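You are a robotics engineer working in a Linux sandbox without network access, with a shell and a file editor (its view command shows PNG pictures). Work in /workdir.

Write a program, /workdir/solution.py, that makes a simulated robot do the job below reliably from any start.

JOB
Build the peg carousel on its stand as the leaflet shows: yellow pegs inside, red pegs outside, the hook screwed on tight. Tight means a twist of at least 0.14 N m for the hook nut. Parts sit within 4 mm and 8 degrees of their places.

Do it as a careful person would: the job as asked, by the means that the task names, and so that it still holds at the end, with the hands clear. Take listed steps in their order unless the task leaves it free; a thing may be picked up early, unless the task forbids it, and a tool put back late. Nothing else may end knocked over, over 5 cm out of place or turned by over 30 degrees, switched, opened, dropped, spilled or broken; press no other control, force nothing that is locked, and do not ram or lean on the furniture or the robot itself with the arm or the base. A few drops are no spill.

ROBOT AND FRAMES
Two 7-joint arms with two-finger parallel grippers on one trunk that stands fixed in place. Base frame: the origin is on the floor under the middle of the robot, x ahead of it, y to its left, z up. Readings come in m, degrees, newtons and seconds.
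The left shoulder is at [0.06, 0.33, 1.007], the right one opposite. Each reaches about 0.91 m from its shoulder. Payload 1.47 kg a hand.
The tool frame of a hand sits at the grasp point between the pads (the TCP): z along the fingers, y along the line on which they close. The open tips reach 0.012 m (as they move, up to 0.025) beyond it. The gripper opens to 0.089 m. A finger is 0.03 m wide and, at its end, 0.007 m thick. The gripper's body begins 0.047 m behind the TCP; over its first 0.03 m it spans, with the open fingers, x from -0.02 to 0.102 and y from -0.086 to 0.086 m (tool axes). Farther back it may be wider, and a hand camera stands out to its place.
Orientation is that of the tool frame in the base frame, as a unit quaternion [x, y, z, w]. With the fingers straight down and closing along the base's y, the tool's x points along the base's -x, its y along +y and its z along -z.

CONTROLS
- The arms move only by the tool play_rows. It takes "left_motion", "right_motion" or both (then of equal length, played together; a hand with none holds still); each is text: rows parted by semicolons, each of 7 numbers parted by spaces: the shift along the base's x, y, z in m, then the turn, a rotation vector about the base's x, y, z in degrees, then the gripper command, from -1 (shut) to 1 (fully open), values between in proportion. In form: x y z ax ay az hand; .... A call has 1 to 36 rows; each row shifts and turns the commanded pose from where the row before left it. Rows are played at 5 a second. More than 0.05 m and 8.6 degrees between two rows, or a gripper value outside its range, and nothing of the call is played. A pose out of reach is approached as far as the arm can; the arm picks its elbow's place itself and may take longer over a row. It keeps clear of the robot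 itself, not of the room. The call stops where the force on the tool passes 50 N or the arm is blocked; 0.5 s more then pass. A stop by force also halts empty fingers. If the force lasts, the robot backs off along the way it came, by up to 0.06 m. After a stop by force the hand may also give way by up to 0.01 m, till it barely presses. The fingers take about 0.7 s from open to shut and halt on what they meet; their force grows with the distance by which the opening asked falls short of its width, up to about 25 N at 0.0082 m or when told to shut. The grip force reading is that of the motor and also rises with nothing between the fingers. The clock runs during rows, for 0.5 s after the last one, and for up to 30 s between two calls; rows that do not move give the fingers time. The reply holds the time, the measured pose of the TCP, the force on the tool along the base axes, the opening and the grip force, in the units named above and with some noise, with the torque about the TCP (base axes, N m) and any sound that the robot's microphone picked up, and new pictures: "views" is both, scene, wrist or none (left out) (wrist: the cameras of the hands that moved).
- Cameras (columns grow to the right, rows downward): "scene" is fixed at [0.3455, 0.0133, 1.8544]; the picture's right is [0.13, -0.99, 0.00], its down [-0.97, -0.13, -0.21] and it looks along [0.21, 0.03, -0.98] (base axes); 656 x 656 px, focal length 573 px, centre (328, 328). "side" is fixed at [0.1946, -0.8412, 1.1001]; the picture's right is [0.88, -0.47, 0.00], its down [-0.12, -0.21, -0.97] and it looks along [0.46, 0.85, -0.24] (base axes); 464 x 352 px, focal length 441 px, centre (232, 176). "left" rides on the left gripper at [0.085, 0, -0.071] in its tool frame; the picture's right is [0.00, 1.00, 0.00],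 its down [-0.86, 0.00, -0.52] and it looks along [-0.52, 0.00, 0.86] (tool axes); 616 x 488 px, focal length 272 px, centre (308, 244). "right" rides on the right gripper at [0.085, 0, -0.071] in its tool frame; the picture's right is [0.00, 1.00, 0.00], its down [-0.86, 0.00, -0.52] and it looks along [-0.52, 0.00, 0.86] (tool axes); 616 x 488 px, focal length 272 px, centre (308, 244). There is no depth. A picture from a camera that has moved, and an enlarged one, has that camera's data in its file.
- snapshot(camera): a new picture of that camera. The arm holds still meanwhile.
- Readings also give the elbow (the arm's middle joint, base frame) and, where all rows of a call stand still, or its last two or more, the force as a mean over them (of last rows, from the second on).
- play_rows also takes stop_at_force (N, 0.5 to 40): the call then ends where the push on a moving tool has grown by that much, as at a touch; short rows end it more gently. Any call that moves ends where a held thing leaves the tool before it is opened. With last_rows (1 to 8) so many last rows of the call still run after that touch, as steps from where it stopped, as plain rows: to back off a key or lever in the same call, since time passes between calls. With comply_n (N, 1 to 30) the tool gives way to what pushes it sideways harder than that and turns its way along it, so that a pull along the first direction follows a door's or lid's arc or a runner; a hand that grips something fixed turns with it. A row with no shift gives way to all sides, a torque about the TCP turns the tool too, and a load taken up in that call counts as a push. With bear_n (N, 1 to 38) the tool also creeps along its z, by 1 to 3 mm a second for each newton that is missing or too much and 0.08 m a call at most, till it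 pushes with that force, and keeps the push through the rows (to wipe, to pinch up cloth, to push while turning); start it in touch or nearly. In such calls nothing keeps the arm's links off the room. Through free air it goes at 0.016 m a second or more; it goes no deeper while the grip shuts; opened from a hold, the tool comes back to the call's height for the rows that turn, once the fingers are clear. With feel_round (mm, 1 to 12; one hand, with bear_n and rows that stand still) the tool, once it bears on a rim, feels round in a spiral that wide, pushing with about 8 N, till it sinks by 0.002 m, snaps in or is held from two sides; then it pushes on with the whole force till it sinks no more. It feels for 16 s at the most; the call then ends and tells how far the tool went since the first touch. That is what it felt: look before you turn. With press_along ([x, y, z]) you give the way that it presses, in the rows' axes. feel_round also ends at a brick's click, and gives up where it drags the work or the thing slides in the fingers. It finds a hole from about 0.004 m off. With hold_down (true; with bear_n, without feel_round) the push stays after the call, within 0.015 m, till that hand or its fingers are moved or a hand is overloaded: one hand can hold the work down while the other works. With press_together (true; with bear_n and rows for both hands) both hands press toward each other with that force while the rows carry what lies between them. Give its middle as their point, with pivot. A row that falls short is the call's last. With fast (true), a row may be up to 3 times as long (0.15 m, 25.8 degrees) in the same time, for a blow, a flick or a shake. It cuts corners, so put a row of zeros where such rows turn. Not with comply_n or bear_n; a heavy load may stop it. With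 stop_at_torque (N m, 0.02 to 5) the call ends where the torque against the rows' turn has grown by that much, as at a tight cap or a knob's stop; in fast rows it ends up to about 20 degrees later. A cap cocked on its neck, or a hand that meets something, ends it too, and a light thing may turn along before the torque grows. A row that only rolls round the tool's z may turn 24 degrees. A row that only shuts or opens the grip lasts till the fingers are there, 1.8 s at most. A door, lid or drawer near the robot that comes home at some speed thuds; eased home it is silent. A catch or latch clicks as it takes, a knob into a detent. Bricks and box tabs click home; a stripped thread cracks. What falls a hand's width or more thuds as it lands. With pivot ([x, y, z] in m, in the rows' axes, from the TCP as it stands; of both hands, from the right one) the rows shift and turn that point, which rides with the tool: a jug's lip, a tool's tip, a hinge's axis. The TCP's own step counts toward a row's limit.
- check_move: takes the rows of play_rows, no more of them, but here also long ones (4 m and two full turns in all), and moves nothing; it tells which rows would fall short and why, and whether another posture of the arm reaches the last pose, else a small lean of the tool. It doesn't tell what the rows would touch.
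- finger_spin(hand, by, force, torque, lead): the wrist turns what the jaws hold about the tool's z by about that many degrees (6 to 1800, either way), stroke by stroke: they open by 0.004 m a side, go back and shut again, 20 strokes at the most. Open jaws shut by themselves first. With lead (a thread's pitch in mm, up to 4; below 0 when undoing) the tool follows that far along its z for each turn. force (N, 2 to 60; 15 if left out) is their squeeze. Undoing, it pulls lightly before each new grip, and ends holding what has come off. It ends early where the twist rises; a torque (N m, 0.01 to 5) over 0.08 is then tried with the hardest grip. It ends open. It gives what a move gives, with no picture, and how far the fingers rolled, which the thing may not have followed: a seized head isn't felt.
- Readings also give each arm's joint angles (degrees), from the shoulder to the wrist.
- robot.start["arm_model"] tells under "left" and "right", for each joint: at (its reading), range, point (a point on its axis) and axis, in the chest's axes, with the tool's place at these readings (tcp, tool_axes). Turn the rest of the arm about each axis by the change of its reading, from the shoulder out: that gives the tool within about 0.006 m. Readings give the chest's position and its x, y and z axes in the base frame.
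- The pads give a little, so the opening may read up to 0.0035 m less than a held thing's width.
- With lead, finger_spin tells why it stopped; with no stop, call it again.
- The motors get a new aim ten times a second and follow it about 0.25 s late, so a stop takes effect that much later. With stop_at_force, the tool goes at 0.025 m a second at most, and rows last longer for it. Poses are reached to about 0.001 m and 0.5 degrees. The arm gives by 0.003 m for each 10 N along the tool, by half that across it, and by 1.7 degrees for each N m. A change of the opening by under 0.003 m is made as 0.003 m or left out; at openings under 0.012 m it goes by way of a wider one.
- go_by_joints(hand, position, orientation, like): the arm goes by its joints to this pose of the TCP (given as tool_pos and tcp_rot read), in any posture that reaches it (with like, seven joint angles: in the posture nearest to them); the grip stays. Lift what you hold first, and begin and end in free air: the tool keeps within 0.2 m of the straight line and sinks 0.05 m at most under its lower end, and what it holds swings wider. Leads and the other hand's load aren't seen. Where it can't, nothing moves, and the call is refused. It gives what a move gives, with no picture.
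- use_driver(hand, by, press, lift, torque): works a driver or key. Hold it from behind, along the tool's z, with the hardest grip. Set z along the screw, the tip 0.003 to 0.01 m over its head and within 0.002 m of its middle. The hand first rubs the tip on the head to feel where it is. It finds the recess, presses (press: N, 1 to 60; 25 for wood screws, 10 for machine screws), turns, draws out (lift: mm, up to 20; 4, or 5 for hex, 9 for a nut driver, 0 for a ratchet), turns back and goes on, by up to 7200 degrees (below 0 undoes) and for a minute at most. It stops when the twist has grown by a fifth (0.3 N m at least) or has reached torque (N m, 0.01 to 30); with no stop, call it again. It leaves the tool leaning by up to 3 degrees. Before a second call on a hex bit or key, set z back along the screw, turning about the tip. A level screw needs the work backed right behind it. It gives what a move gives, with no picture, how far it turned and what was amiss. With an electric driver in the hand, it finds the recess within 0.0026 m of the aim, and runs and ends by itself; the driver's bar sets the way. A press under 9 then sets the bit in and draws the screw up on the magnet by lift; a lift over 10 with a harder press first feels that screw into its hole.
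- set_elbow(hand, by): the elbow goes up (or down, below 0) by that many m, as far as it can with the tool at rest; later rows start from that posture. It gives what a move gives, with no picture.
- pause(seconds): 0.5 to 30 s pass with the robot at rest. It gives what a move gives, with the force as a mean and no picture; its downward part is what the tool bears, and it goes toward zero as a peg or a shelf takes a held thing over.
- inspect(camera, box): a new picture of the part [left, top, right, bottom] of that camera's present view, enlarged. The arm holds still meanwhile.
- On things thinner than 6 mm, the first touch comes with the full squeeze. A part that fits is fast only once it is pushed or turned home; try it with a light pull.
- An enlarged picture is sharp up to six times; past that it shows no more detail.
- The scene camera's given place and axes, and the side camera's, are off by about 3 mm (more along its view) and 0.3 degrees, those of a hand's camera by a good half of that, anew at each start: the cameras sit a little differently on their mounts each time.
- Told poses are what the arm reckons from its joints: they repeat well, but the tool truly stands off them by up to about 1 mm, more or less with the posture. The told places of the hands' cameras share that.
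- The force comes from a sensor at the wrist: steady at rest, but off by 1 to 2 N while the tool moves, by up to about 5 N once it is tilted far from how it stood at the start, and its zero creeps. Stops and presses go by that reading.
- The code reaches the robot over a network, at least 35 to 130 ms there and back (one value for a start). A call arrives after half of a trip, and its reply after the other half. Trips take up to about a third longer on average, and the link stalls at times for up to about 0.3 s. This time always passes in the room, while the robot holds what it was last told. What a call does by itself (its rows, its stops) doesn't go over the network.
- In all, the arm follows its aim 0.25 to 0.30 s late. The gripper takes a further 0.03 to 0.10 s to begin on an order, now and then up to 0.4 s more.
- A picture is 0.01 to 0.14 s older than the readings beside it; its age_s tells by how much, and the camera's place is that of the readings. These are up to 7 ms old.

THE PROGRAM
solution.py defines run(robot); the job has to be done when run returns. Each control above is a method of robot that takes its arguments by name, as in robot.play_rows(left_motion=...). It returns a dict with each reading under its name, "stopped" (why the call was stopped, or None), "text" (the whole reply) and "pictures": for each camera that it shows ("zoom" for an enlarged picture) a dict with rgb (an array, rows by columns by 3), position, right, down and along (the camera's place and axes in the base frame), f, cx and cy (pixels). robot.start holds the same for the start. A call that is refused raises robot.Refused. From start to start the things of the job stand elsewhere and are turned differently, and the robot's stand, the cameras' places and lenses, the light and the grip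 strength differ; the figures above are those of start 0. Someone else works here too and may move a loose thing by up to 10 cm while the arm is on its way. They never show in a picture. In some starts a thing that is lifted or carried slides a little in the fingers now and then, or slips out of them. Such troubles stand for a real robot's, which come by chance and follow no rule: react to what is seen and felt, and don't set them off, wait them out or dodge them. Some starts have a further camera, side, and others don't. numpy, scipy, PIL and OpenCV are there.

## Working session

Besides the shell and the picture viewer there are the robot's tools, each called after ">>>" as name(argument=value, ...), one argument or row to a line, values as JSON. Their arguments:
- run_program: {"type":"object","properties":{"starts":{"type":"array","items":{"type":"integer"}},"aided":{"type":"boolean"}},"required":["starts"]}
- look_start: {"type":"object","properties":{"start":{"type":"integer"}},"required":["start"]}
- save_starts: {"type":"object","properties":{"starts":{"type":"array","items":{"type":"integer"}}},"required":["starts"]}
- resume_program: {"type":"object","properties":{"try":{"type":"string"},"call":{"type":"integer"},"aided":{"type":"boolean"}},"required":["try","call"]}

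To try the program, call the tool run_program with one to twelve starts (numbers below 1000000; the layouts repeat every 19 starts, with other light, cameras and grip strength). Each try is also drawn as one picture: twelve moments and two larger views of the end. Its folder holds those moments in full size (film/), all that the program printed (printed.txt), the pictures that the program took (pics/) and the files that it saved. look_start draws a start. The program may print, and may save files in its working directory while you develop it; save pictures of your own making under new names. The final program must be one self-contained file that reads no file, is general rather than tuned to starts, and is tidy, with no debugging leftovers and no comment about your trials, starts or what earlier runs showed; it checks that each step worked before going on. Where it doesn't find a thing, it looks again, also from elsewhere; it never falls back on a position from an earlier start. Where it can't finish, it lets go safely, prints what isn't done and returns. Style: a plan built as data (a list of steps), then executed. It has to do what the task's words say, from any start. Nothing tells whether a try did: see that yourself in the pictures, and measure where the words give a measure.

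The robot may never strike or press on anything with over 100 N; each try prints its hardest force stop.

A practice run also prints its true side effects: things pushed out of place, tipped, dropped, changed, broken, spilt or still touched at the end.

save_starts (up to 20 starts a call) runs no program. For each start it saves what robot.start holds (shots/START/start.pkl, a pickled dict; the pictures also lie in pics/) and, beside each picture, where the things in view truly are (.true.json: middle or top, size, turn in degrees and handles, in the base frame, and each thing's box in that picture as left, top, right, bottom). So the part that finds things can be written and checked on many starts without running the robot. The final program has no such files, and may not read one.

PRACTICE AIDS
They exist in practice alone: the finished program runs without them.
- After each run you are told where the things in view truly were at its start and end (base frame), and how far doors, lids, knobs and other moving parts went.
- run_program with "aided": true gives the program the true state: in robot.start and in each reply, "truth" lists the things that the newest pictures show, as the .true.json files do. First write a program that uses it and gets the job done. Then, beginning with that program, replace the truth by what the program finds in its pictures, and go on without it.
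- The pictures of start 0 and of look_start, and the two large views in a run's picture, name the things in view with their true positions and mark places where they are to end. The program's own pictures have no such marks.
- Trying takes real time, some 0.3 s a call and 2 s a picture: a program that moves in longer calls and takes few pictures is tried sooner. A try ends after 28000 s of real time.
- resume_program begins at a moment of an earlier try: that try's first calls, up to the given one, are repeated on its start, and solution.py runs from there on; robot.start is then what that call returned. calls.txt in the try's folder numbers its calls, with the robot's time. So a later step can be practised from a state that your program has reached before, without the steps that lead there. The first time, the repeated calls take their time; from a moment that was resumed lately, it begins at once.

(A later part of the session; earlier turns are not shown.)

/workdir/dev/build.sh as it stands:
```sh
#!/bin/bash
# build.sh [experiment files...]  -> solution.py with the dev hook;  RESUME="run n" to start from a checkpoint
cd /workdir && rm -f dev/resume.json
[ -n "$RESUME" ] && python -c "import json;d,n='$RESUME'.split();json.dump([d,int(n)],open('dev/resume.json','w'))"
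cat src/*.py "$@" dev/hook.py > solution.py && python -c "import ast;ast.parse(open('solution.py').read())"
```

```bash
cd /workdir && cat src/80_job.py src/90_run.py
```

```text
# ---------------------------------------------------------------- handling the parts

PITCH, TWIST, RING_PLAY, STROKE_END = 1.5 * MM, 0.25, 62, 110
HOME, DIP, LEVEL = 2.5 * MM, 8 * MM, 3.5
TRIES = np.array([(0, 0), (0, 0), (0, 1.2), (0, -1.2), (1.4, 0), (-1.4, 0)]) * MM
ASIDES = np.array([(-40, 0), (0, 40), (0, -40), (0, 0), (-30, 30), (-30, -30)]) * MM
PUSHES = 4, 7, 11
KNACKS = ((0,), STRAIGHT_UP), ((0,), SLIDES), ((-7, 7, -14, 14), SLIDES)
CHANCE = np.random.default_rng(0)


class Job(Site):
    """Picks, passes and sets in the parts."""

    def whims(self, kind):
        """Chance costs for a station's grips that grow with the setbacks in a row, so that a new try differs."""
        return 0.5 * max(0, self.setbacks - 1) * (CHANCE.random() + CHANCE.random(len(kind.grips)))

    def pick_stations(self, parts, cants=(0,), slides=STRAIGHT_UP, clutter=None):
        stations = []
        for part in parts:
            around, shape = clutter or self.clutter(part), part.kind.shape
            least = min(around.spacing(shape, part.pose, 2 * MM), 2 * MM) - 0.5 * MM
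            free = [slide for slide in slides
                    if apart(around, [(shape, T) for T in way_out(part.pose, slide)], least if slide.any() else -1.5 * MM)]
            stations += [Station(hand, part, part.pose, around, self.whims(part.kind) + abs(cant) / 5, cant=cant, slides=free)
                         for hand in self.hands for cant in cants if free]
        return stations

    def seat_stations(self, seat):
        clutter = self.clutter()
        return [Station(hand, seat, raised(seat.pose @ twin, seat.kind.slack), clutter, self.whims(seat.kind))
                for hand in self.hands for twin in seat.kind.twins]

    def bare_spots(self, part):
        """Some places on the mat, clear of the carousel, where the part could lie; each with its cost."""
        future = [(seat.kind.shape, seat.pose) for seat in self.seats if not seat.part]
        taken = np.vstack([carry(T, shape.cloud)[:, :2] for shape, T in self.others(part) + future if shape is not MAT])
        spots = self.bench.grid(range(-120, 101, 20), range(-400, 401, 20))
        spots = spots[np.linalg.norm(spots[:, :2] - self.bench.hub[:2, 3], axis=1) > 0.175 + part.kind.shape.radius / 2]
        taken = np.vstack([taken, *(point[:2] + circle(0.04, 8) for point in self.missed)])
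        extent = np.linalg.norm((part.corners - part.middle)[:, :2], axis=1).max()
        free = np.minimum(cKDTree(taken).query(spots[:, :2])[0] - extent, 0.035)
        cost = 60 * (0.035 - free) + 2 * np.linalg.norm(spots - part.middle, axis=1) + 3 * ramp(spots[:, 0], 0.6, 0.9)
        cost += ramp(np.linalg.norm((spots - part.middle)[:, :2], axis=1), 0.05, 0.03)
        cost += ramp((MAT_HALF - abs(within(self.bench.mat, spots)[:, :2])).min(1) - extent, 0.05, 0)
        return [(spots[k], cost[k]) for k in np.argsort(cost)[:12:3]]

    def parking_stations(self, part, hands, attitude, grip=None):
        """Stations on bare stretches of the mat, for the part in this attitude or turned from it about the vertical."""
        clutter, attitude, stations = self.clutter(part), part.kind.shape.at_rest(attitude), []
        for (spot, cost), hand, yaw in itertools.product(self.bare_spots(part), hands, range(0, 360, 45)):
            R = turn(yaw) @ attitude
            at = pose(R, spot - R @ part.kind.shape.middle)
            lowest = carry(at, part.kind.shape.corners)[:, 2].min() - MM
            drop = max(0, lowest + 2 * MM - carry(at @ inverse(grip.pose), hand.shape.corners)[:, 2].min()) if grip else 0
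            at = raised(at, spot[2] - lowest + drop)
            if clutter.spacing(part.kind.shape, at, 4 * MM) >= 4 * MM:
                stations.append(Station(hand, part, at, clutter, cost + 100 * drop, grip and [grip]))
        return stations

    def plan(self, seats):
        """The best transfer of a loose part into one of these seats; hard seats get the first choice."""
        parts = [part for part in self.loose if part.kind is seats[0].kind]
        places = [self.seat_stations(seat) for seat in seats]
        return next(filter(None, (self.transfer(self.pick_stations(parts, *knack), places) for knack in KNACKS)), None)

    def transfer(self, picks, places):
        direct = [transfer for stations in places if picks and (transfer := direct_transfer(picks, stations))]
        best = max((t for t in direct if t.cost < 7), key=lambda t: t.cost, default=None)
        if best or not picks:
            return best
        spots = self.bench.grid([-90], (-110, 0, 110), (170, 220))
        passed = passed_transfer(picks, sum(places, []), Clutter(self.others(), self.bench.above_loose), spots)
        return min(direct + [passed] * bool(passed), key=lambda t: t.cost, default=None)

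    def recognise(self, hand, part, prior, least=0):
        """Measures a part from nearby, if so much of it is in sight; it has to be about where it was."""
        views = hand.camera.look(part.corners, 0.006)
        found, leeway = fit(part.kind.shape, part.kind.colour, part.pose, views, self.others(part), prior=prior, doubt=0.1 * MM), 0.008
        if found.score < 0.7:
            wide = fit(part.kind.shape, part.kind.colour, part.pose, views, self.others(part), WIDE, prior / 16, doubt=0.1 * MM)
            if wide.sure and wide.score > max(0.7, found.score + 0.1) and not overlap(Part(part.kind, wide.pose), self.others(part)):
                found, leeway = wide, 0.015
        log("   refit", part.kind.name, "%.2f" % found.score, found.expected, tw(part.pose, found.pose)); shot("refit")
        if found.expected < least:
            return
        if found.score < 0.5 or np.linalg.norm(carry(found.pose, part.kind.shape.middle) - part.middle) > leeway:
            self.lose(part)
            raise Setback(f"the {part.kind.name} is not where it was")
        part.pose, part.score = found.pose, found.score
        for roll in ROLLS if part.kind is ARMS else ():
            rolled = fit(ARM, ARMS.colour, found.pose @ roll, views, self.others(part), prior=prior, doubt=0.1 * MM)
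            if rolled.merit > found.merit + 0.08 * found.expected:
                part.pose = rolled.pose
                raise Setback("the arm has another side up than it seemed")

    def close_in(self, hand, part, grip, tool, back):
        """Goes in on the part from the hover and shuts the fingers."""
        hover = hand.tool
        try:
            if not hand.move(shifted(tool, back * 0.055), shifted(tool, back * 0.035), step=0.012):
                hand.play([shifted(tool, back * d * MM) for d in (*range(30, 0, -5), 2, 0)], stop_at_force=7)
            if np.linalg.norm(hand.tool[:3, 3] - tool[:3, 3]) > 3 * MM:
                raise Setback(f"the fingers were stopped short of the {part.kind.name}")
            hand.seize(part, grip)
        except Setback:
            hand.move(shifted(tool, back * 0.055), hover, step=0.012)
            self.lose(part)
            raise

    def pick(self, hold):
        """Takes up a loose part, after a close look at it and at what the fingers will pass."""
        hand, part, lying = hold.hand, hold.station.target, stiffness((2 * MM, 2 * MM, 0.8 * MM), (1, 1, 3))
        self.retire(hand.other)
        self.go(hand, shifted(hold.tool, hold.back * hold.far), hold.opening * MM)
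        self.recognise(hand, part, lying)
        for other in self.loose * (self.setbacks < 3):
            passed = [(gripper_shape(hold.opening), shifted(hold.tool, hold.back * d)) for d in (0, 0.025)]
            if other is not part and not apart(Clutter([other.body], None), passed, 7 * MM):
                self.recognise(hand, other, lying, 80)
        hold = Station(hand, part, part.pose, self.clutter(part), 0, [hold.grip], hold.station.cant, hold.station.slides).hold(0)
        if not hold:
            raise Setback(f"the fingers have no room at the {part.kind.name}")
        if abs(hold.opening * MM - hand.asked) > 2.5 * MM:
            hand.play([], hold.opening * MM)
        self.close_in(hand, part, hold.grip, hold.tool, hold.back)
        self.loose.remove(part)
        if hold.slide.any():
            hand.move(shifted(hand.tool, UP * 2 * MM), shifted(hand.tool, hold.slide), step=0.005)
        hand.withdraw(UP)
        return hand

    def measure_load(self, hand, views, slides=(0,)):
        """Finds how the part now sits between the pads; returns how far its corners have moved.

        It is sought where it was, then farther around and slid down by each of the given amounts.
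        Where only its gripped end is in sight, neither a turn nor a slide along the line of sight can be told.
        """
        part, before, pads = hand.load, hand.load.corners, hand.tool @ pose(None, UP * 0.018)
        slope = np.linalg.inv(twist_map(pads, part.pose[:3, 3]))
        far = sum((np.linalg.norm(visible_edges(*part.body, view, (), 1)[0] - pads[:3, 3], axis=1) > 0.025).sum() for view in views)
        best, down = None, units(pads[:3, 1] * pads[2, 1] - UP)
        for slide, shift, degrees, reaches in ((0, 3 * MM, 5, (3, 2, 1, 0, 0, 0)), *((slide, 10 * MM, 25, WIDE) for slide in slides)):
            prior = slope.T @ stiffness((shift, 0.4 * MM, shift), (0.8, degrees, 0.8) if far > 25 else 0.05) @ slope
            found = fit(part.kind.shape, part.kind.colour, shifted(part.pose, down * slide), views, self.others(),
                        reaches, prior, doubt=0.1 * MM)
            best = found if not best or found.score > best.score + 0.1 else best
            if best.score > 0.7:
                break
        part.score = best.score
        _FITS.append((part.kind.shape, best, ())); log("   far", far, best.expected)
        if best.score < 0.35:
            raise Setback(f"the {part.kind.name} cannot be made out in the fingers")
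        sight = unit(pads[:3, 3] - views[0].eye) * (far <= 25)
        part.pose = shifted(best.pose, sight * (sight @ (part.pose - best.pose)[:3, 3]))
        hand.grip = inverse(hand.tool) @ part.pose
        return np.linalg.norm(part.corners - before, axis=1).max()

    def measure_from_aside(self, hand):
        """Has the other hand's camera look how the part sits in the fingers."""
        other, part, across = hand.other, hand.load, hand.tool[:3, 1]
        side = across * np.sign(across @ (other.rest[:3, 3] - part.middle))
        goal = other.vantage(part.middle, unit(side + 0.7 * UP), 0.24, self.airspace(other))
        if goal is None:
            raise Setback(f"the {part.kind.name} cannot be looked at from aside")
        try:
            self.go(other, goal, FULL_OPENING)
            return self.measure_load(hand, other.camera.look(part.corners, 0.035), (0, 0.012, 0.024, 0.036))
        finally:
            self.retire(other)

    def look_at_load(self, hand, views=None):
        """Measures the held part with the hand's own camera or, failing that, with the other's."""
        try:
            return self.measure_load(hand, views or hand.camera.look(hand.load.corners))
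        except Setback:
            return self.measure_from_aside(hand)

    def hand_over(self, giver, step):
        taker, part = step.taker, giver.load
        self.go(giver, step.pose @ inverse(giver.grip))
        if self.look_at_load(giver) > 4 * MM:
            giver.move(step.pose @ inverse(giver.grip))
        tool = part.pose @ inverse(step.grip.pose)
        self.go(taker, tool @ pose(None, -UP * HOVER), (step.grip.width + PASS_PLAY) * MM)
        try:
            self.recognise(taker, part, stiffness(1.2 * MM, 1))
        finally:
            giver.grip = inverse(giver.tool) @ part.pose
        self.close_in(taker, part, step.grip, part.pose @ inverse(step.grip.pose), -tool[:3, 2])
        giver.release(round(giver.reading("opening") / MM) + PASS_PLAY)
        giver.move(giver.tool @ pose(None, -UP * HOVER), step=0.012)
        self.retire(giver)
        return taker

    def let_go(self, hand, hold):
        hand.release(hold.opening)
        hand.withdraw(hold.back, hold.far)

    def sight_host(self, hand, host, views):
        """The host's pose as the hand's camera has it; where the load hides it, the hand steps aside to look."""
        above, clutter, fits = raised(hand.tool, 0.03), self.clutter(), [self.sight(host, views, [hand.load.body])]
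        for look in (shifted(above, above[:3, :2] @ aside * (1, 1, 0)) for aside in ASIDES):
            path = sweep(above, look, step=0.008)
            if not fits[-1].sure and hand.reaches([above, *path]).all() and all(hand.room(clutter, T).min() > 6 * MM for T in path):
                hand.move(above)
                hand.move(look)
                fits.append(self.sight(host, hand.camera.look(host.outline, 0.005), [hand.load.body]))
                hand.move(above)
        best = max(fits, key=lambda f: (f.sure, f.expected))
        if best.score > 0.5 and best.expected > 12:
            return best.pose
        if host.kind is ARMS or best.expected >= 35:
            raise Setback(f"the {host.kind.name} is not where it was")
        return host.pose

    def line_up(self, hand, seat, twin, height):
        """Holds the part so high over its seat, as the hand's camera has both; returns the seat's pose."""
        part, host = hand.load, seat.host.part
        for _ in range(3):
            views = hand.camera.look(np.vstack([part.corners, host.outline]), 0.005)
            moved = self.look_at_load(hand, views)
            goal = self.sight_host(hand, host, views) @ seat.offset @ twin
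            if self.clutter().spacing(hand.shape, raised(goal, seat.kind.slack) @ inverse(hand.grip), MM) < -MM:
                raise Setback(f"the {part.kind.name} has turned too far in the fingers")
            hand.home_in(raised(goal, height) @ inverse(hand.grip))
            if moved < 5 * MM:
                return goal
        raise Setback(f"the {part.kind.name} does not stay put in the fingers")

    def lower(self, hand, goal, down_to, step, force=3.5):
        """Lowers the held part toward a pose until it touches and stays in touch; returns the height that is left."""
        free = hand.reading("contact_force")
        for _ in range(3):
            height = (hand.load.pose - goal)[2, 3]
            steps = np.linspace(height, down_to, 2 + int(abs(height - down_to) / step))[1:]
            stopped = hand.play([raised(goal, z) @ inverse(hand.grip) for z in steps], stop_at_force=force)
            if not stopped or np.linalg.norm(hand.reading("contact_force") - free) > 1.2:
                break
        return (hand.load.pose - goal)[2, 3]

    def insert(self, hand, seat, goal):
        """Lowers an arm into its slot and tells whether it entered; if not, takes it up again."""
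        start = hand.tool
        if 4 * MM < self.lower(hand, goal, -0.5 * MM, 2 * MM) < seat.kind.entry - 2.5 * MM:
            self.lower(hand, goal, -0.5 * MM, 2 * MM, force=7)
        with suppress(Setback):
            self.measure_load(hand, hand.camera.look(hand.load.corners))
< truncated lines 252-350 >
...    start = hand.tool
        touch = raised(goal, self.lower(hand, goal, seat.kind.entry - 6 * MM, 1.2 * MM))
        angles = np.arange(0, ROLL - hand.chain.roll(hand.reading("joint angles")), 7.5)
        path = [touch @ pose(turn(-angle)) @ inverse(hand.grip) for angle in angles]
        hand.play(path[:np.append(hand.reaches(path, 0), False).argmin()], bear_n=3, stop_at_torque=0.15)
        if self.comes_along(hand):
            return True
        hand.move(raised(hand.tool, (start - hand.tool)[2, 3]))
        self.go(hand, start)
        return False

    def comes_along(self, hand):
        """Whether the carousel rises with the hook when that is lifted a little; if so, it is set back."""
        low, before = hand.tool, self.glance(hand)
        for _ in range(4):
            if (hand.tool - low)[2, 3] < 3 * MM:
                hand.play([raised(hand.tool, d * MM) for d in (1, 2, 3)])
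        if self.moved_share(before, self.glance(hand), raised(self.hub.part.pose, (hand.tool - low)[2, 3])) < 0.3:
            return False
        self.lower(hand, low @ hand.grip, -MM, 1.2 * MM)
        return True

    def tighten(self):
        """Screws the hook down by its ring, half a turn at a time, until it takes the full twist."""
        seat = self.groups["the stud"][0]
        if seat.home:
            return
        hook, nominal = seat.part, next(grip for grip in HOOKS.grips if seating_cost(HOOKS, grip) == 0)
        above = pose(facing(0), hook.pose[:3, 3] + UP * inverse(nominal.pose)[2, 3])
        hand = min(self.hands, key=lambda hand: hand.chain.solve(above[None], 0)[1][0])
        base = hand.chain.roll(hand.chain.solve(above[None], 0)[0][0])

        def at(roll):
            return pose(facing(base - roll), hook.pose[:3, 3] + UP * inverse(nominal.pose)[2, 3])

        def ring_roll(least):
            return (base - heading(hook.pose[:, 0]) - least) % 180 + least

        self.retire(hand.other)
        self.go(hand, hand.drawn_in(raised(at(ring_roll(-ROLL)), 0.03)), RING_PLAY * MM)
        self.check(hand, seat)
        hook.pose = pose(turn(heading(hook.pose[:, 0])), hook.pose[:3, 3])
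        roll = ring_roll(-ROLL - 10)
        self.go(hand, hand.drawn_in(raised(at(roll), 0.03)), RING_PLAY * MM)
        hand.move(at(roll), step=0.012, stop_at_force=8)
        for _ in range(20):
            zero = hand.reading("torque")[2]
            hand.play([], 0.0)
            if not 5 * MM < hand.reading("opening") < 11 * MM:
                hand.release(RING_PLAY)
                hand.withdraw(UP)
                raise Setback("the fingers have missed the hook's ring")
            tight = self.stroke(hand, at, roll, zero)
            turned = (base - heading(hand.tool[:, 0]) - roll + 20) % 360 - 20
            log("   stroke", round(roll), round(turned), hand.reading("contact_force"), hand.reading("torque"))
            hook.pose = raised(hook.pose, -PITCH * turned / 360) @ pose(turn(-turned))
            hand.release(RING_PLAY)
            if tight:
                break
            roll += turned - 180
            hand.play([at(angle) for angle in np.linspace(roll + 180, roll, 10)] + [at(roll)])
        hand.withdraw(UP)
        if self.check(hand, seat) > 4 * MM or not tight:
            raise Setback("the hook does not come down tight")
        seat.home = True

    def stroke(self, hand, at, roll, zero):
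        """Turns the gripped hook from this roll of the wrist as far as it goes; tells whether it came tight."""
        first, last = roll, STROKE_END

        def threaded(angle):
            return raised(at(angle), -PITCH * (angle - first) / 360)

        while roll < last - 10:
            angles = np.linspace(roll, last, 2 + int((last - roll) / 7.6))[1:]
            if not hand.play([threaded(angle) for angle in angles], stop_at_torque=0.1):
                return False
            roll += (heading(at(roll)[:, 0]) - heading(hand.tool[:, 0]) + 20) % 360 - 20
            for _ in range(10):
                roll += 1
                hand.play([hand.tool @ pose(turn(1))])
                log("   twist", hand.reading("torque")[2] - zero)
                if hand.reading("torque")[2] - zero > TWIST:
                    return True
        return False

    def set_in(self, hand, hold):
        seat, part = hold.station.target, hand.load
        twin = inverse(seat.pose) @ raised(hold.station.pose, -seat.kind.slack)
        height = seat.kind.entry + 0.007
        if seat.kind is HOOKS:  # held by its ring, it can slide a long way without falling
            self.go(hand, raised(seat.pose @ twin, height + 0.035) @ inverse(hand.grip))
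            self.look_at_load(hand)
        self.go(hand, raised(seat.pose @ twin, height + 0.002) @ inverse(hand.grip))
        for attempt, aside in enumerate(TRIES):
            if attempt == 1:
                with suppress(Setback):
                    self.measure_from_aside(hand)
            goal = shifted(self.line_up(hand, seat, twin, height), seat.pose[:3, :2] @ aside)
            hand.home_in(raised(goal, seat.kind.entry + 3 * MM) @ inverse(hand.grip))
            if {ARMS: self.insert, HOOKS: self.start_thread}.get(seat.kind, self.hang)(hand, seat, goal):
                break
        else:
            raise Setback(f"the {part.kind.name} does not go into its place")
        seat.part = part
        self.let_go(hand, hold)
        if seat.kind is not HOOKS:
            self.settle(hand, seat)

    def sight_seated(self, hand, seat):
        """Measures a part in its seat, as the hand's camera has both; tells whether it is seen to be there."""
        part, host = seat.part, seat.host.part
        views = hand.camera.look(np.vstack([part.corners, host.outline]), 0.008)
        seen = self.sight(host, views, [])
        place, play = (seen.pose @ seat.offset, 0.5 * MM) if seen.sure else (seat.pose, 1.5 * MM)
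        fits = [fit(part.kind.shape, part.kind.colour, pose(part.pose[:3, :3], place[:3, 3] + UP * height * MM), views, self.others(part),
                    WIDE[3 + seen.sure:], stiffness((play, play, 4 * MM), 2), doubt=0.1 * MM) for height in (0, 5, 10, 15)]
        best = max(fits, key=lambda f: f.score)
        beside, _, askew = seat.misfit(best.pose, place)
        log("   check", part.kind.name, [round(f.score, 2) for f in fits], best.expected, "beside %.1f proud %.1f askew %.1f" % (beside * 1e3, _ * 1e3, askew))
        shot("check")
        if best.score < 0.4 or best.expected < 20 or beside > 5 * MM or askew > 12:
            return False
        part.pose = seat.pose @ inverse(place) @ best.pose
        return True

    def check(self, hand, seat):
        """Makes sure that a part is in its seat, if need be from other sides; returns how far it stands proud."""
        part, nearest = seat.part, self.rig.hands["left" if seat.pose[1, 3] > 0 else "right"]
        if hand and self.sight_seated(hand, seat):
            return seat.misfit(part.pose)[1]
        self.level()
        for looker, azimuth in ((nearest, 130), (nearest, 60), (nearest.other, 150)):
            if self.watch(looker, part.middle, azimuth, 55, 0.2) and self.sight_seated(looker, seat):
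                return seat.misfit(part.pose)[1]
        seat.part, seat.home = None, False
        self.lose(part)
        raise Setback(f"the {part.kind.name} is not in its place")

    def set_down(self, hand, hold, anyhow=False):
        """Lowers the held part onto its station and lets go; after an early touch, only if it has to be put down anyhow."""
        part, above = hand.load, raised(hold.station.pose, 0.04)
        self.go(hand, above @ inverse(hand.grip))
        with suppress(Setback):
            self.look_at_load(hand)
        hand.move(above @ inverse(hand.grip))
        if self.lower(hand, hold.station.pose, -1.5 * MM, 3 * MM) > 6 * MM and not anyhow:
            self.missed.append(part.middle)
            hand.withdraw(UP)
            raise Setback(f"something lies where the {part.kind.name} was to be set down")
        self.let_go(hand, hold)
        self.loose.append(part)
        if not self.refit(part, hand.camera.look(part.corners), (4, 3, 2, 1, 0, 0, 0), prior=stiffness(2 * MM, 3)):
            self.lose(part)

    def put_away(self, hand):
        """Sets the held part down on the mat: upright if it nearly is, else with the fingers pointing down."""
        part = hand.load
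        grip = Grip(hand.grip, round(hand.reading("opening") / MM))
        attitudes = [turn(heading(part.pose[:, 0]))] * bool(lean(part.pose[:3, 2]) < 40)
        for attitude in attitudes + [facing(0, pitch) @ hand.grip[:3, :3] for pitch in (0, 25)]:
            for hold in best_holds(self.parking_stations(part, [hand], attitude, grip), 1):
                return self.set_down(hand, hold, anyhow=True)
        spot = min(self.bare_spots(part), key=lambda option: option[1] - side_of(hand.name) * 5 * option[0][1])[0]
        self.go(hand, hand.drawn_in(pose(facing(0), spot + UP * 0.17)))
        hand.play([raised(hand.tool, -d) for d in np.arange(0.005, 0.17, 0.005)], stop_at_force=4)
        hand.release(grip.width + 14)
        self.lose(part)
        hand.withdraw(UP)

    def park(self, part):
        """Moves a loose part out of the way; tells whether there was a way to."""
        places = self.parking_stations(part, self.hands, part.pose[:3, :3])
        for knack in KNACKS:
            if transfer := direct_transfer(self.pick_stations([part], *knack), places):
                self.set_down(self.pick(transfer.pick), transfer.place)
                if part not in self.loose:
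                    self.survey()
                return True
        return False

    def shadowed(self, part):
        """Whether the finished carousel would keep the hands from the part."""
        if np.linalg.norm((part.middle - self.bench.hub[:3, 3])[:2]) > 0.25:
            return False
        finished = self.bench.clutter([(seat.kind.shape, seat.pose) for seat in self.seats])
        with_it, without = (best_holds(self.pick_stations([part], clutter=clutter), 1) for clutter in (finished, self.bench.clutter()))
        return bool(without) and (not with_it or with_it[0].cost > without[0].cost + 1.0)

    def make_room(self):
        waiting = [part for part in self.loose if self.shadowed(part)]
        for part in waiting * 2:
            if self.shadowed(part):
                self.park(part)

    def balancing(self, group):
        """The group's free seats whose filling leaves the carousel lopsided by one part at the most."""
        ways = {seat: units((seat.pose - self.bench.hub)[:2, 3]) for seat in self.groups[group]}
        weight = sum(way for seat, way in ways.items() if seat.part)
        tilts = {seat: np.linalg.norm(weight + way) for seat, way in ways.items() if not seat.part}
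        return [seat for seat, tilt in tilts.items() if tilt < max(1.2, min(tilts.values()) + 0.1)]

    def free(self, kind):
        """Moves a part of the kind, or else a neighbour of one, to where there is more room."""
        own = [part for part in self.loose if part.kind is kind]
        near = [part for part in self.loose if part not in own and own
                and cKDTree(part.outline).query(np.vstack([other.outline for other in own]))[0].min() < 0.05]
        if not any(map(self.park, sorted(own + near, key=lambda part: CHANCE.random() + 0.7 * (part in near)))):
            raise Setback(f"no {kind.name} is within reach")

    def fill(self, group):
        """Brings a part into each seat of the group, after a look at where the loose parts lie by now."""
        if not all(seat.part for seat in self.groups[group]):
            self.survey()
            self.make_room()
        for seat in self.groups[group]:
            if seat.part and not seat.home and seat.kind is not HOOKS:
                self.settle(None, seat)
        moved = 0
        while seats := [seat for seat in self.groups[group] if not seat.part]:
            transfer = self.plan(self.balancing(group)) or self.plan(seats)
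            if transfer:
                hand = self.pick(transfer.pick)
                for step in transfer.passes:
                    hand = self.hand_over(hand, step)
                self.set_in(hand, transfer.place)
                self.setbacks = 0
            elif (moved := moved + 1) > 4:
                raise Setback(f"no {seats[0].kind.name} can be brought to {group}")
            else:
                self.free(seats[0].kind)

    def look_over(self):
        """With the hands clear, makes sure from above that every part is in its place."""
        for hand in self.hands:
            self.retire(hand)
        views = self.rig.scene.look(self.spokes)
        for seat in self.seats:
            seat.part.pose = pose(seat.part.pose[:3, :3], seat.pose[:3, 3])
            if not self.refit(seat.part, views, (5, 4, 3, 2, 1, 0, 0, 0), prior=stiffness(MM, (0.3, 0.3, 2))):
                seat.home = self.check(None, seat) < 3.5 * MM
        for hand in self.hands:
            self.retire(hand)
        if not all(seat.home for seat in self.seats):
            raise Setback("a part has come loose")

    def empty_hands(self):
        """Sets down whatever is held and takes the hands away."""
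        for hand in sorted(self.hands, key=lambda hand: hand.load is not None):
            if hand.load:
                self.put_away(hand)
            self.retire(hand)


# ---------------------------------------------------------------- the plan

PLAN = [
    ("find the hub on its stand", Job.find_bench),
    ("set three arms into every other slot", Job.fill, "every other slot"),
    ("set three arms into the slots between", Job.fill, "the slots between"),
    ("start the hook on the stud", Job.fill, "the stud"),
    ("screw the hook tight", Job.tighten),
    ("see that the carousel sits level", Job.level),
    ("press the yellow pegs into the inner holes", Job.fill, "the inner holes"),
    ("press the red pegs into the outer holes", Job.fill, "the outer holes"),
    ("see that the carousel still sits level", Job.level),
    ("look the carousel over with the hands clear", Job.look_over),
]
SETBACKS_IN_A_ROW, SETBACKS_IN_ALL = 8, 40


def run(robot):
    """Works through the plan. After a setback of any kind it goes through it again, and the steps skip what is done."""
    job, reached = Job(robot), 0
    for _ in range(SETBACKS_IN_ALL):
        try:
            job.empty_hands()
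            job.level()
            for number, (_, step, *arguments) in enumerate(PLAN):
                step(job, *arguments)
                reached = max(reached, number + 1)
            print("The carousel is built.")
            return
        except Exception as setback:
            print(f"Setback: {setback}.")
            job.setbacks += 1
            if job.setbacks >= SETBACKS_IN_A_ROW:
                break
    with suppress(Exception):
        job.empty_hands()
    print("Not done: " + "; ".join(name for name, *_ in PLAN[reached:]) + ".")
```

```bash
cd /workdir && dev/build.sh && echo built && ls dev/resume.json 2>/dev/null; cat dev/hook.py; sed -n 250,352p src/80_job.py
```

```text
built


# ======== dev only
import pickle as _pk, time as _tm, sys as _sys, os as _os, json as _js, traceback as _tb
np.set_printoptions(precision=4,suppress=True,linewidth=170)
_LOG=None
def log(*a):
    global _LOG
    if _LOG is None: _LOG=open('diag.txt','w')
    print('[%d %.0f]'%(REC.n,REC.t),*a,file=_LOG,flush=True)
class _Rec:
    def __init__(s,r,start,n):
        s.r=r;s.start=start;s.Refused=r.Refused;s.f=open('log.pk','wb');s.n=n;s.t=0;s.t0=_tm.time();s.w('start',{},start)
    def w(s,name,k,rep):
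        rep={a:b for a,b in rep.items() if a!='truth'};s.t=rep.get('t',s.t)
        if name!='start' and 'pictures' in rep: rep['pictures']={c:dict(p,rgb=cv2.imencode('.jpg',p['rgb'],[1,97,cv2.IMWRITE_JPEG_SAMPLING_FACTOR,cv2.IMWRITE_JPEG_SAMPLING_FACTOR_444])[1]) for c,p in rep['pictures'].items()}
        _pk.dump((s.n,name,k,rep,_tm.time()-s.t0),s.f);s.f.flush();s.n+=1
    def __getattr__(s,name):
        def f(**k):
            try: rep=getattr(s.r,name)(**k)
            except s.Refused as e: log('REFUSED',name,e);raise
            s.w(name,k,rep)
            if rep.get('stopped'): log('   stop:',str(rep['stopped'])[:150])
            snd=[l for l in rep.get('text','').split('\n') if 'sound' in l.lower() or 'heard' in l.lower()]
            if snd: log('   sound:',snd)
            return rep
        return f
def ypr(T): return np.round(Rotation.from_matrix(T[:3,:3]).as_euler('ZYX',degrees=True),1)
def tw(A,B): return (np.r_[(inverse(A)@B)[:3,3]*1e3,np.degrees(Rotation.from_matrix(A[:3,:3].T@B[:3,:3]).as_rotvec())]).round(1)
def show(h): return '%s %s ax%s f%d p%d op%d lean%.0f c%.1f%s'%(h.hand.name[0],np.round(h.grip.family[0]).astype(int).tolist(),np.argmax(np.abs(h.grip.family[1])),h.grip.family[2],h.grip.family[3],h.opening-h.grip.width,lean(-(h.station.pose@inverse(h.grip.pose))[:3,2]),h.cost,' far%d'%(h.far*1e3)*(h.far>HOVER)+' slide%s'%(h.slide[:2]*1e3).round()*bool(h.slide.any()))
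def _cams(j): return [j.rig.scene]+[h.camera for h in j.hands]
def _pt(p): return p and (p.kind.name,p.pose,p.score)
def save(j,tag):
    if not j.hub.part: return
    _os.makedirs('ck',exist_ok=True)
    _pk.dump(dict(hubpart=j.hub.part.pose,hub=j.bench.hub,mat=j.bench.mat,mounts=[(c.mount.offset,c.mount.grey) for c in _cams(j)],loose=[_pt(p) for p in j.loose],seats=[_pt(s.part) for s in j.seats],home=[s.home for s in j.seats],
        hands=[(h.asked,_pt(h.load),h.grip) for h in j.hands],missed=j.missed,tag=tag,extra={k:v for k,v in vars(j).items() if isinstance(v,(int,float,bool))}),open('ck/%d.pk'%(REC.n-1),'wb'));log('CK',REC.n-1,tag)
def restore(j,c):
    K={k.name:k for k in KINDS};P=lambda t:t and Part(K[t[0]],*t[1:])
    j.bench=Bench(c['hub'],c['mat']);j.hub.part=Part(HUBS,c.get('hubpart',c['hub']@pose(turn(-4))));j.loose=[P(t) for t in c['loose']];j.missed[:]=c['missed'];vars(j).update(c['extra'])
    for s,t,h in zip(j.seats,c['seats'],c.get('home') or map(bool,c['seats'])): s.part,s.home=P(t),h
    for cam,(o,g) in zip(_cams(j),c['mounts']): cam.mount.offset,cam.mount.grey=o,g
    for h,(a,p,g) in zip(j.hands,c['hands']): h.asked,h.load,h.grip=a,P(p),g
def _wrap(cls,name,before=None,after=None):
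    f=getattr(cls,name,None)
    if f is None: return
    def g(s,*a,**k):
        x=before(s,*a) if before else None
        try: r=f(s,*a,**k)
        except Setback as e:
            if not hasattr(e,'seen'): e.seen=1;log('SETBACK in',name,':',e)
            raise
        if after: after(s,x,r,*a)
        return r
    setattr(cls,name,g)
_fit=fit;_FITS=[];_NF=[0]
def fit(*a,**k):
    f=_fit(*a,**k);_FITS[:]=_FITS[-3:]+[(a[0],f,a[4] if len(a)>4 else k.get('others',()))];return f
def shot(tag,n=1):
    _os.makedirs('fits',exist_ok=True);items=_FITS[-n:]
    for v in dict.fromkeys(s.view for _,f,_ in items for s in f.sightings):
        im=v.rgb[...,::-1].astype('u1').copy()
        for shape,f,others in items:
            for s in f.sightings:
                if s.view is v:
                    w,nn,o=visible_edges(shape,s.pose,v,others,1)
                    for p,k in zip(v.project(w)[0],o): cv2.circle(im,tuple(((p-.5)*16).astype(int)),12,(0,255,0) if k else (255,0,255),-1,cv2.LINE_AA,4)
        cv2.putText(im,'%d %s '%(REC.n-1,tag)+' '.join('%.2f'%f.score for _,f,_ in items),(5,18),0,.6,(255,255,255),2)
        _NF[0]+=1;cv2.imwrite('fits/%04d_%s_%d.jpg'%(REC.n-1,tag,_NF[0]),im);break
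def _refit(s,x,r,part,views,*a):
    if len(views)<3: log('   refit',part.kind.name,'%.2f'%part.score,_FITS[-1][1].expected,tw(x,_FITS[-1][1].pose));shot('refit')
def _instrument():
    _wrap(Job,'find_bench',None,lambda s,x,r:(log('bench',s.bench.hub[:3,3],ypr(s.bench.hub),(s.bench.mat-s.bench.hub)[:3,3]),save(s,'bench')))
    _wrap(Job,'survey',None,lambda s,x,r,*a:(log('survey',*[k.name+str(sorted(round(p.score*100) for p in s.loose if p.kind is k)) for k in KINDS]),save(s,'survey')))
    _wrap(Job,'look_around',lambda s,p:log('   look around',p.round(3)))
    _wrap(Job,'plan',lambda s,*a:_tm.time(),lambda s,x,r,*a:log('plan',r and (r.pick.station.target.kind.name,r.pick.station.pose[:3,3].round(3),ypr(r.pick.station.pose).round(),show(r.pick),'->',round(heading((r.place.station.pose-s.bench.hub)[:3,3])),show(r.place),[round(q.cost,1) for q in r.passes]),'%.1fs'%(_tm.time()-x)))
    _wrap(Job,'park',lambda s,p,*a:log('park',p.kind.name,p.pose[:3,3].round(3)),lambda s,x,r,*a:save(s,'parked %s'%r))
    _wrap(Job,'refit',lambda s,p,*a:p.pose,_refit)
    _wrap(Job,'close_in',None,lambda s,x,r,h,*a:log('   seized %.1f'%(h.reading('opening')*1e3),h.reading('contact_force'),h.reading('grasp_force')))
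    _wrap(Job,'pick');_wrap(Job,'recognise');_wrap(Job,'go');_wrap(Job,'set_down')
    _wrap(Job,'hand_over',lambda s,*a:log('  pass'),lambda s,x,r,*a:save(s,'passed'))
    _wrap(Job,'measure_load',lambda s,h,v:h.grip,lambda s,x,r,h,v:(log('   in hand %.2f'%h.load.score,(twist_between(x,h.grip)*[1e3,1e3,1e3,57,57,57]).round(1)),shot('hand')))
    _wrap(Job,'line_up',lambda s,h,seat,twin,*a:seat.pose@twin,lambda s,x,r,h,*a:(log('   lined up %.2f'%_FITS[-1][1].score,tw(x,r),'left',tw(r,h.load.pose)),shot('line',2)))
    _wrap(Job,'lower',lambda s,h,*a:h.reading('contact_force'),lambda s,x,r,h,*a:log('   lowered, left %.1f'%(r*1e3),(h.reading('contact_force')-x).round(1),h.reading('torque')))
    _wrap(Job,'set_in',None,lambda s,x,r,*a:save(s,'set in'))
    _wrap(Job,'put_away',lambda s,*a:log('put away'));_wrap(Job,'free',lambda s,*a:log('free'));_wrap(Job,'fill');_wrap(Job,'settle',None,lambda s,x,r,*a:AIDED and log('   TRUE',truth(s)));_wrap(Job,'hang',None,lambda s,x,r,*a:AIDED and log('   TRUE',r,truth(s)))
    for n in ('tighten','level','look_over'): _wrap(Job,n,lambda s,*a,n=n:log(n),lambda s,x,r,*a,n=n:save(s,n))
def truth(j):
    t=j.rig.call('snapshot',camera='scene').get('truth') or []
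    if sum('arm' in x['name'] and x['centre'][2]>.8 for x in t)<3: return None
    hub=j.bench.hub[:3,3];P=np.array([x['centre'] for x in t if 'arm' in x['name'] and x['centre'][2]>.785])
    c=np.linalg.lstsq(np.c_[P[:,:2]-hub[:2],np.ones(len(P))],P[:,2],rcond=None)[0]
    out=[]
    for x in t:
        if 'peg' in x['name'] and x['centre'][2]>.79:
            p=np.array(x['centre']);out.append(round(float(p[2]+.0195-.016-np.r_[p[:2]-hub[:2],1]@c)*1e3,1))
    return 'tilt %.1f z %.1f n%d'%(np.degrees(np.hypot(*c[:2])),(c[2]-.815)*1e3,len(P)),'gap',out
_run=run;_NAMES={f:n for c in (Site,Job) for n,f in vars(c).items() if callable(f)}
def run(robot):
    global REC,AIDED
    AIDED='truth' in robot.start
    _instrument();PLAN[:]=[(a,getattr(Job,_NAMES[f]),*b) for a,f,*b in PLAN];start,n=robot.start,0
    if _os.path.exists('/workdir/dev/resume.json'):
        d,n=_js.load(open('/workdir/dev/resume.json'));first=_pk.load(open('/workdir/runs/%s/log.pk'%d,'rb'))[3]
        start={**first,**{k:v for k,v in robot.start.items() if k!='pictures'}};c=_pk.load(open('/workdir/runs/%s/ck/%d.pk'%(d,n),'rb'));init=Job.__init__
        def again(s,r): init(s,r);restore(s,c)
        Job.__init__=again
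    REC=_Rec(robot,start,n)
    try: _run(REC)
    except Exception: log(_tb.format_exc());raise
    finally: print('real %.0f s, cpu %.0f s, calls %d'%(_tm.time()-REC.t0,_tm.process_time(),REC.n))
        with suppress(Setback):
            self.measure_load(hand, hand.camera.look(hand.load.corners))
        beside, proud, _ = seat.misfit(hand.load.pose, goal)
        log("   inserted: beside %.1f proud %.1f" % (beside * 1e3, proud * 1e3))
        if proud > 7 * MM or beside > 4 * MM:
            hand.move(raised(start, 0.005), step=0.012)
            return False
        hand.load.pose = raised(goal, proud)
        return True

    def hang(self, hand, seat, goal):
        """Lowers a peg into its hole as far as it goes freely and tells whether it entered; if not, takes it up again.

        The light carousel would tip under a peg that misses rather than stop it, so it is watched on the way.
        """
        start, mouth, before = hand.tool, goal[:3, 3], self.glance(hand)
        lever = np.linalg.norm(mouth - self.hub.part.pose[:3, 3]) - 0.02
        for upper, lower in itertools.pairwise((seat.kind.entry, seat.kind.entry - DIP, seat.kind.slack + 2 * MM)):
            left, after = self.lower(hand, goal, lower, 2 * MM), self.glance(hand)
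            tipped = self.tipped(mouth, np.degrees((upper - left) / lever))
            if left > lower + 0.6 * DIP or self.moved_share(before, after, tipped) > 0.3:
                hand.move(start, step=0.012)
                return False
            before = after
        hand.load.pose = raised(goal, left)
        return True

    def arm_end(self, number):
        """What is uppermost at the outer end of an arm, and the point where it can be held down."""
        arm, hole = self.arm_seats[number % 6], self.groups["the outer holes"][number % 6]
        return (hole.part, carry(hole.pose, hole.kind.crown)) if hole.part else (arm.part, carry(arm.pose, (0.093, 0, 0.012)))

    def press(self, push, *targets):
        """Presses a part at a point with the shut fingertips, with this push and clearly more than the drag of its fit.

        With a second target, the other hand holds that down meanwhile, so that the carousel cannot tip.
        Returns the hand that has pressed.
        """
        parts, points = zip(*targets)
        tools = pressing_poses(self.hands, points, self.clutter(*parts))
        if not tools:
            raise Setback(f"the fingers cannot get at the {parts[0].kind.name} to press it")
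        presser = next(iter(tools))

        def poses(z):
            return {hand: raised(tool, z if hand is presser else max(z - PRESS_HOVER / 2, min(z / 2, 0))) for hand, tool in tools.items()}

        def travel(start, end, **options):
            path = [poses(z) for z in np.linspace(start, end, 2 + int(abs(end - start) / (3 * MM)))[1:]]
            motions = {f"{hand.name}_motion": ";".join(hand.rows([step[hand] for step in path])) for hand in tools}
            return self.rig.call("play_rows", **motions, **options)["stopped"]

        hovers = sorted(poses(PRESS_HOVER).items(), key=lambda item: np.linalg.norm((item[0].tool - item[1])[:3, 3]))
        self.retire(hovers[0][0].other)
        for hand, hover in hovers:
            self.go(hand, hover, 0.0)
        zero, forces = presser.reading("contact_force")[2], []
        for start, end in itertools.pairwise((PRESS_HOVER, *np.arange(-1, -18, -2) * MM)):
            stopped = travel(start, end, stop_at_force=20)
            forces.append(presser.reading("contact_force")[2] - zero)
            if stopped or forces[-1] > max(push, forces[0] + 2):
                break
        log("   press", end * 1e3, [((h.tool - T)[2, 3] * 1e3).round(1).item() for h, T in tools.items()], np.round(forces, 1))
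        travel(end, PRESS_HOVER)
        return presser

    def settle(self, hand, seat):
        """Presses a part in its seat, harder each time, until it is seen to be home; an arm may be so without."""
        proud = self.check(hand, seat)
        for push in PUSHES:
            if proud > HOME or seat.kind is not ARMS and push == PUSHES[0]:
                counter = [] if seat.kind is ARMS else [self.arm_end(self.arm_seats.index(seat.host) + 3)]
                proud = self.check(self.press(push, (seat.part, carry(seat.pose, seat.kind.crown)), *counter), seat)
        if proud > HOME + MM:
            raise Setback(f"a {seat.kind.name} does not go home")
        seat.part.pose, seat.home = pose(turn(heading(seat.part.pose[:, 0])), seat.pose[:3, 3]), True

    def level(self):
        """Looks how the carousel sits on its stand and, while it is tipped, presses its high side down.

        The play of the arms in their slots can pass for a slight tilt, so two views have to agree.
        """
        if not all(seat.part for seat in self.arm_seats):
            return
        views = []
        for azimuth, hand in itertools.product((150, 110, 180), self.hands):
            hub = self.hub.part.pose
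            views += hand.camera.look(self.spokes) if self.watch(hand, hub[:3, 3], azimuth, 45, 0.3) else []
            found = self.sight_carousel(views)
            if found is not None and lean(found[:3, 2]) < LEVEL:
                return self.follow(self.hub.part, found)
            if found is not None and len(views) > 1:
                self.follow(self.hub.part, pose(found[:3, :3], hub[:3, 3]))
                highest = np.argmax([(found @ slot)[2, 3] for slot in SLOTS])
                self.press(PUSHES[0], self.arm_end(highest), self.arm_end(highest + 3))
                views = []
        raise Setback("the carousel does not sit level on its stand")

    def start_thread(self, hand, seat, goal):
        """Turns the hook onto the stud and tries it with a light pull; tells whether it holds."""
        start = hand.tool
        touch = raised(goal, self.lower(hand, goal, seat.kind.entry - 6 * MM, 1.2 * MM))
        angles = np.arange(0, ROLL - hand.chain.roll(hand.reading("joint angles")), 7.5)
```

```bash
cd /workdir && sed -i "s/_wrap(Job,'measure_load',lambda s,h,v:h.grip,lambda s,x,r,h,v:/_wrap(Job,'measure_load',lambda s,h,*a:h.grip,lambda s,x,r,h,*a:/" dev/hook.py && grep -n "measure_load" dev/hook.py | cut -c1-140 && dev/build.sh && echo built && python dev/final.py /tmp/final_check.py
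```

```text
82:    _wrap(Job,'measure_load',lambda s,h,*a:h.grip,lambda s,x,r,h,*a:(log('   in hand %.2f'%h.load.score,(twist_between(x,h.grip)*[1e3,1e3
built
2572 lines; longest 140
```

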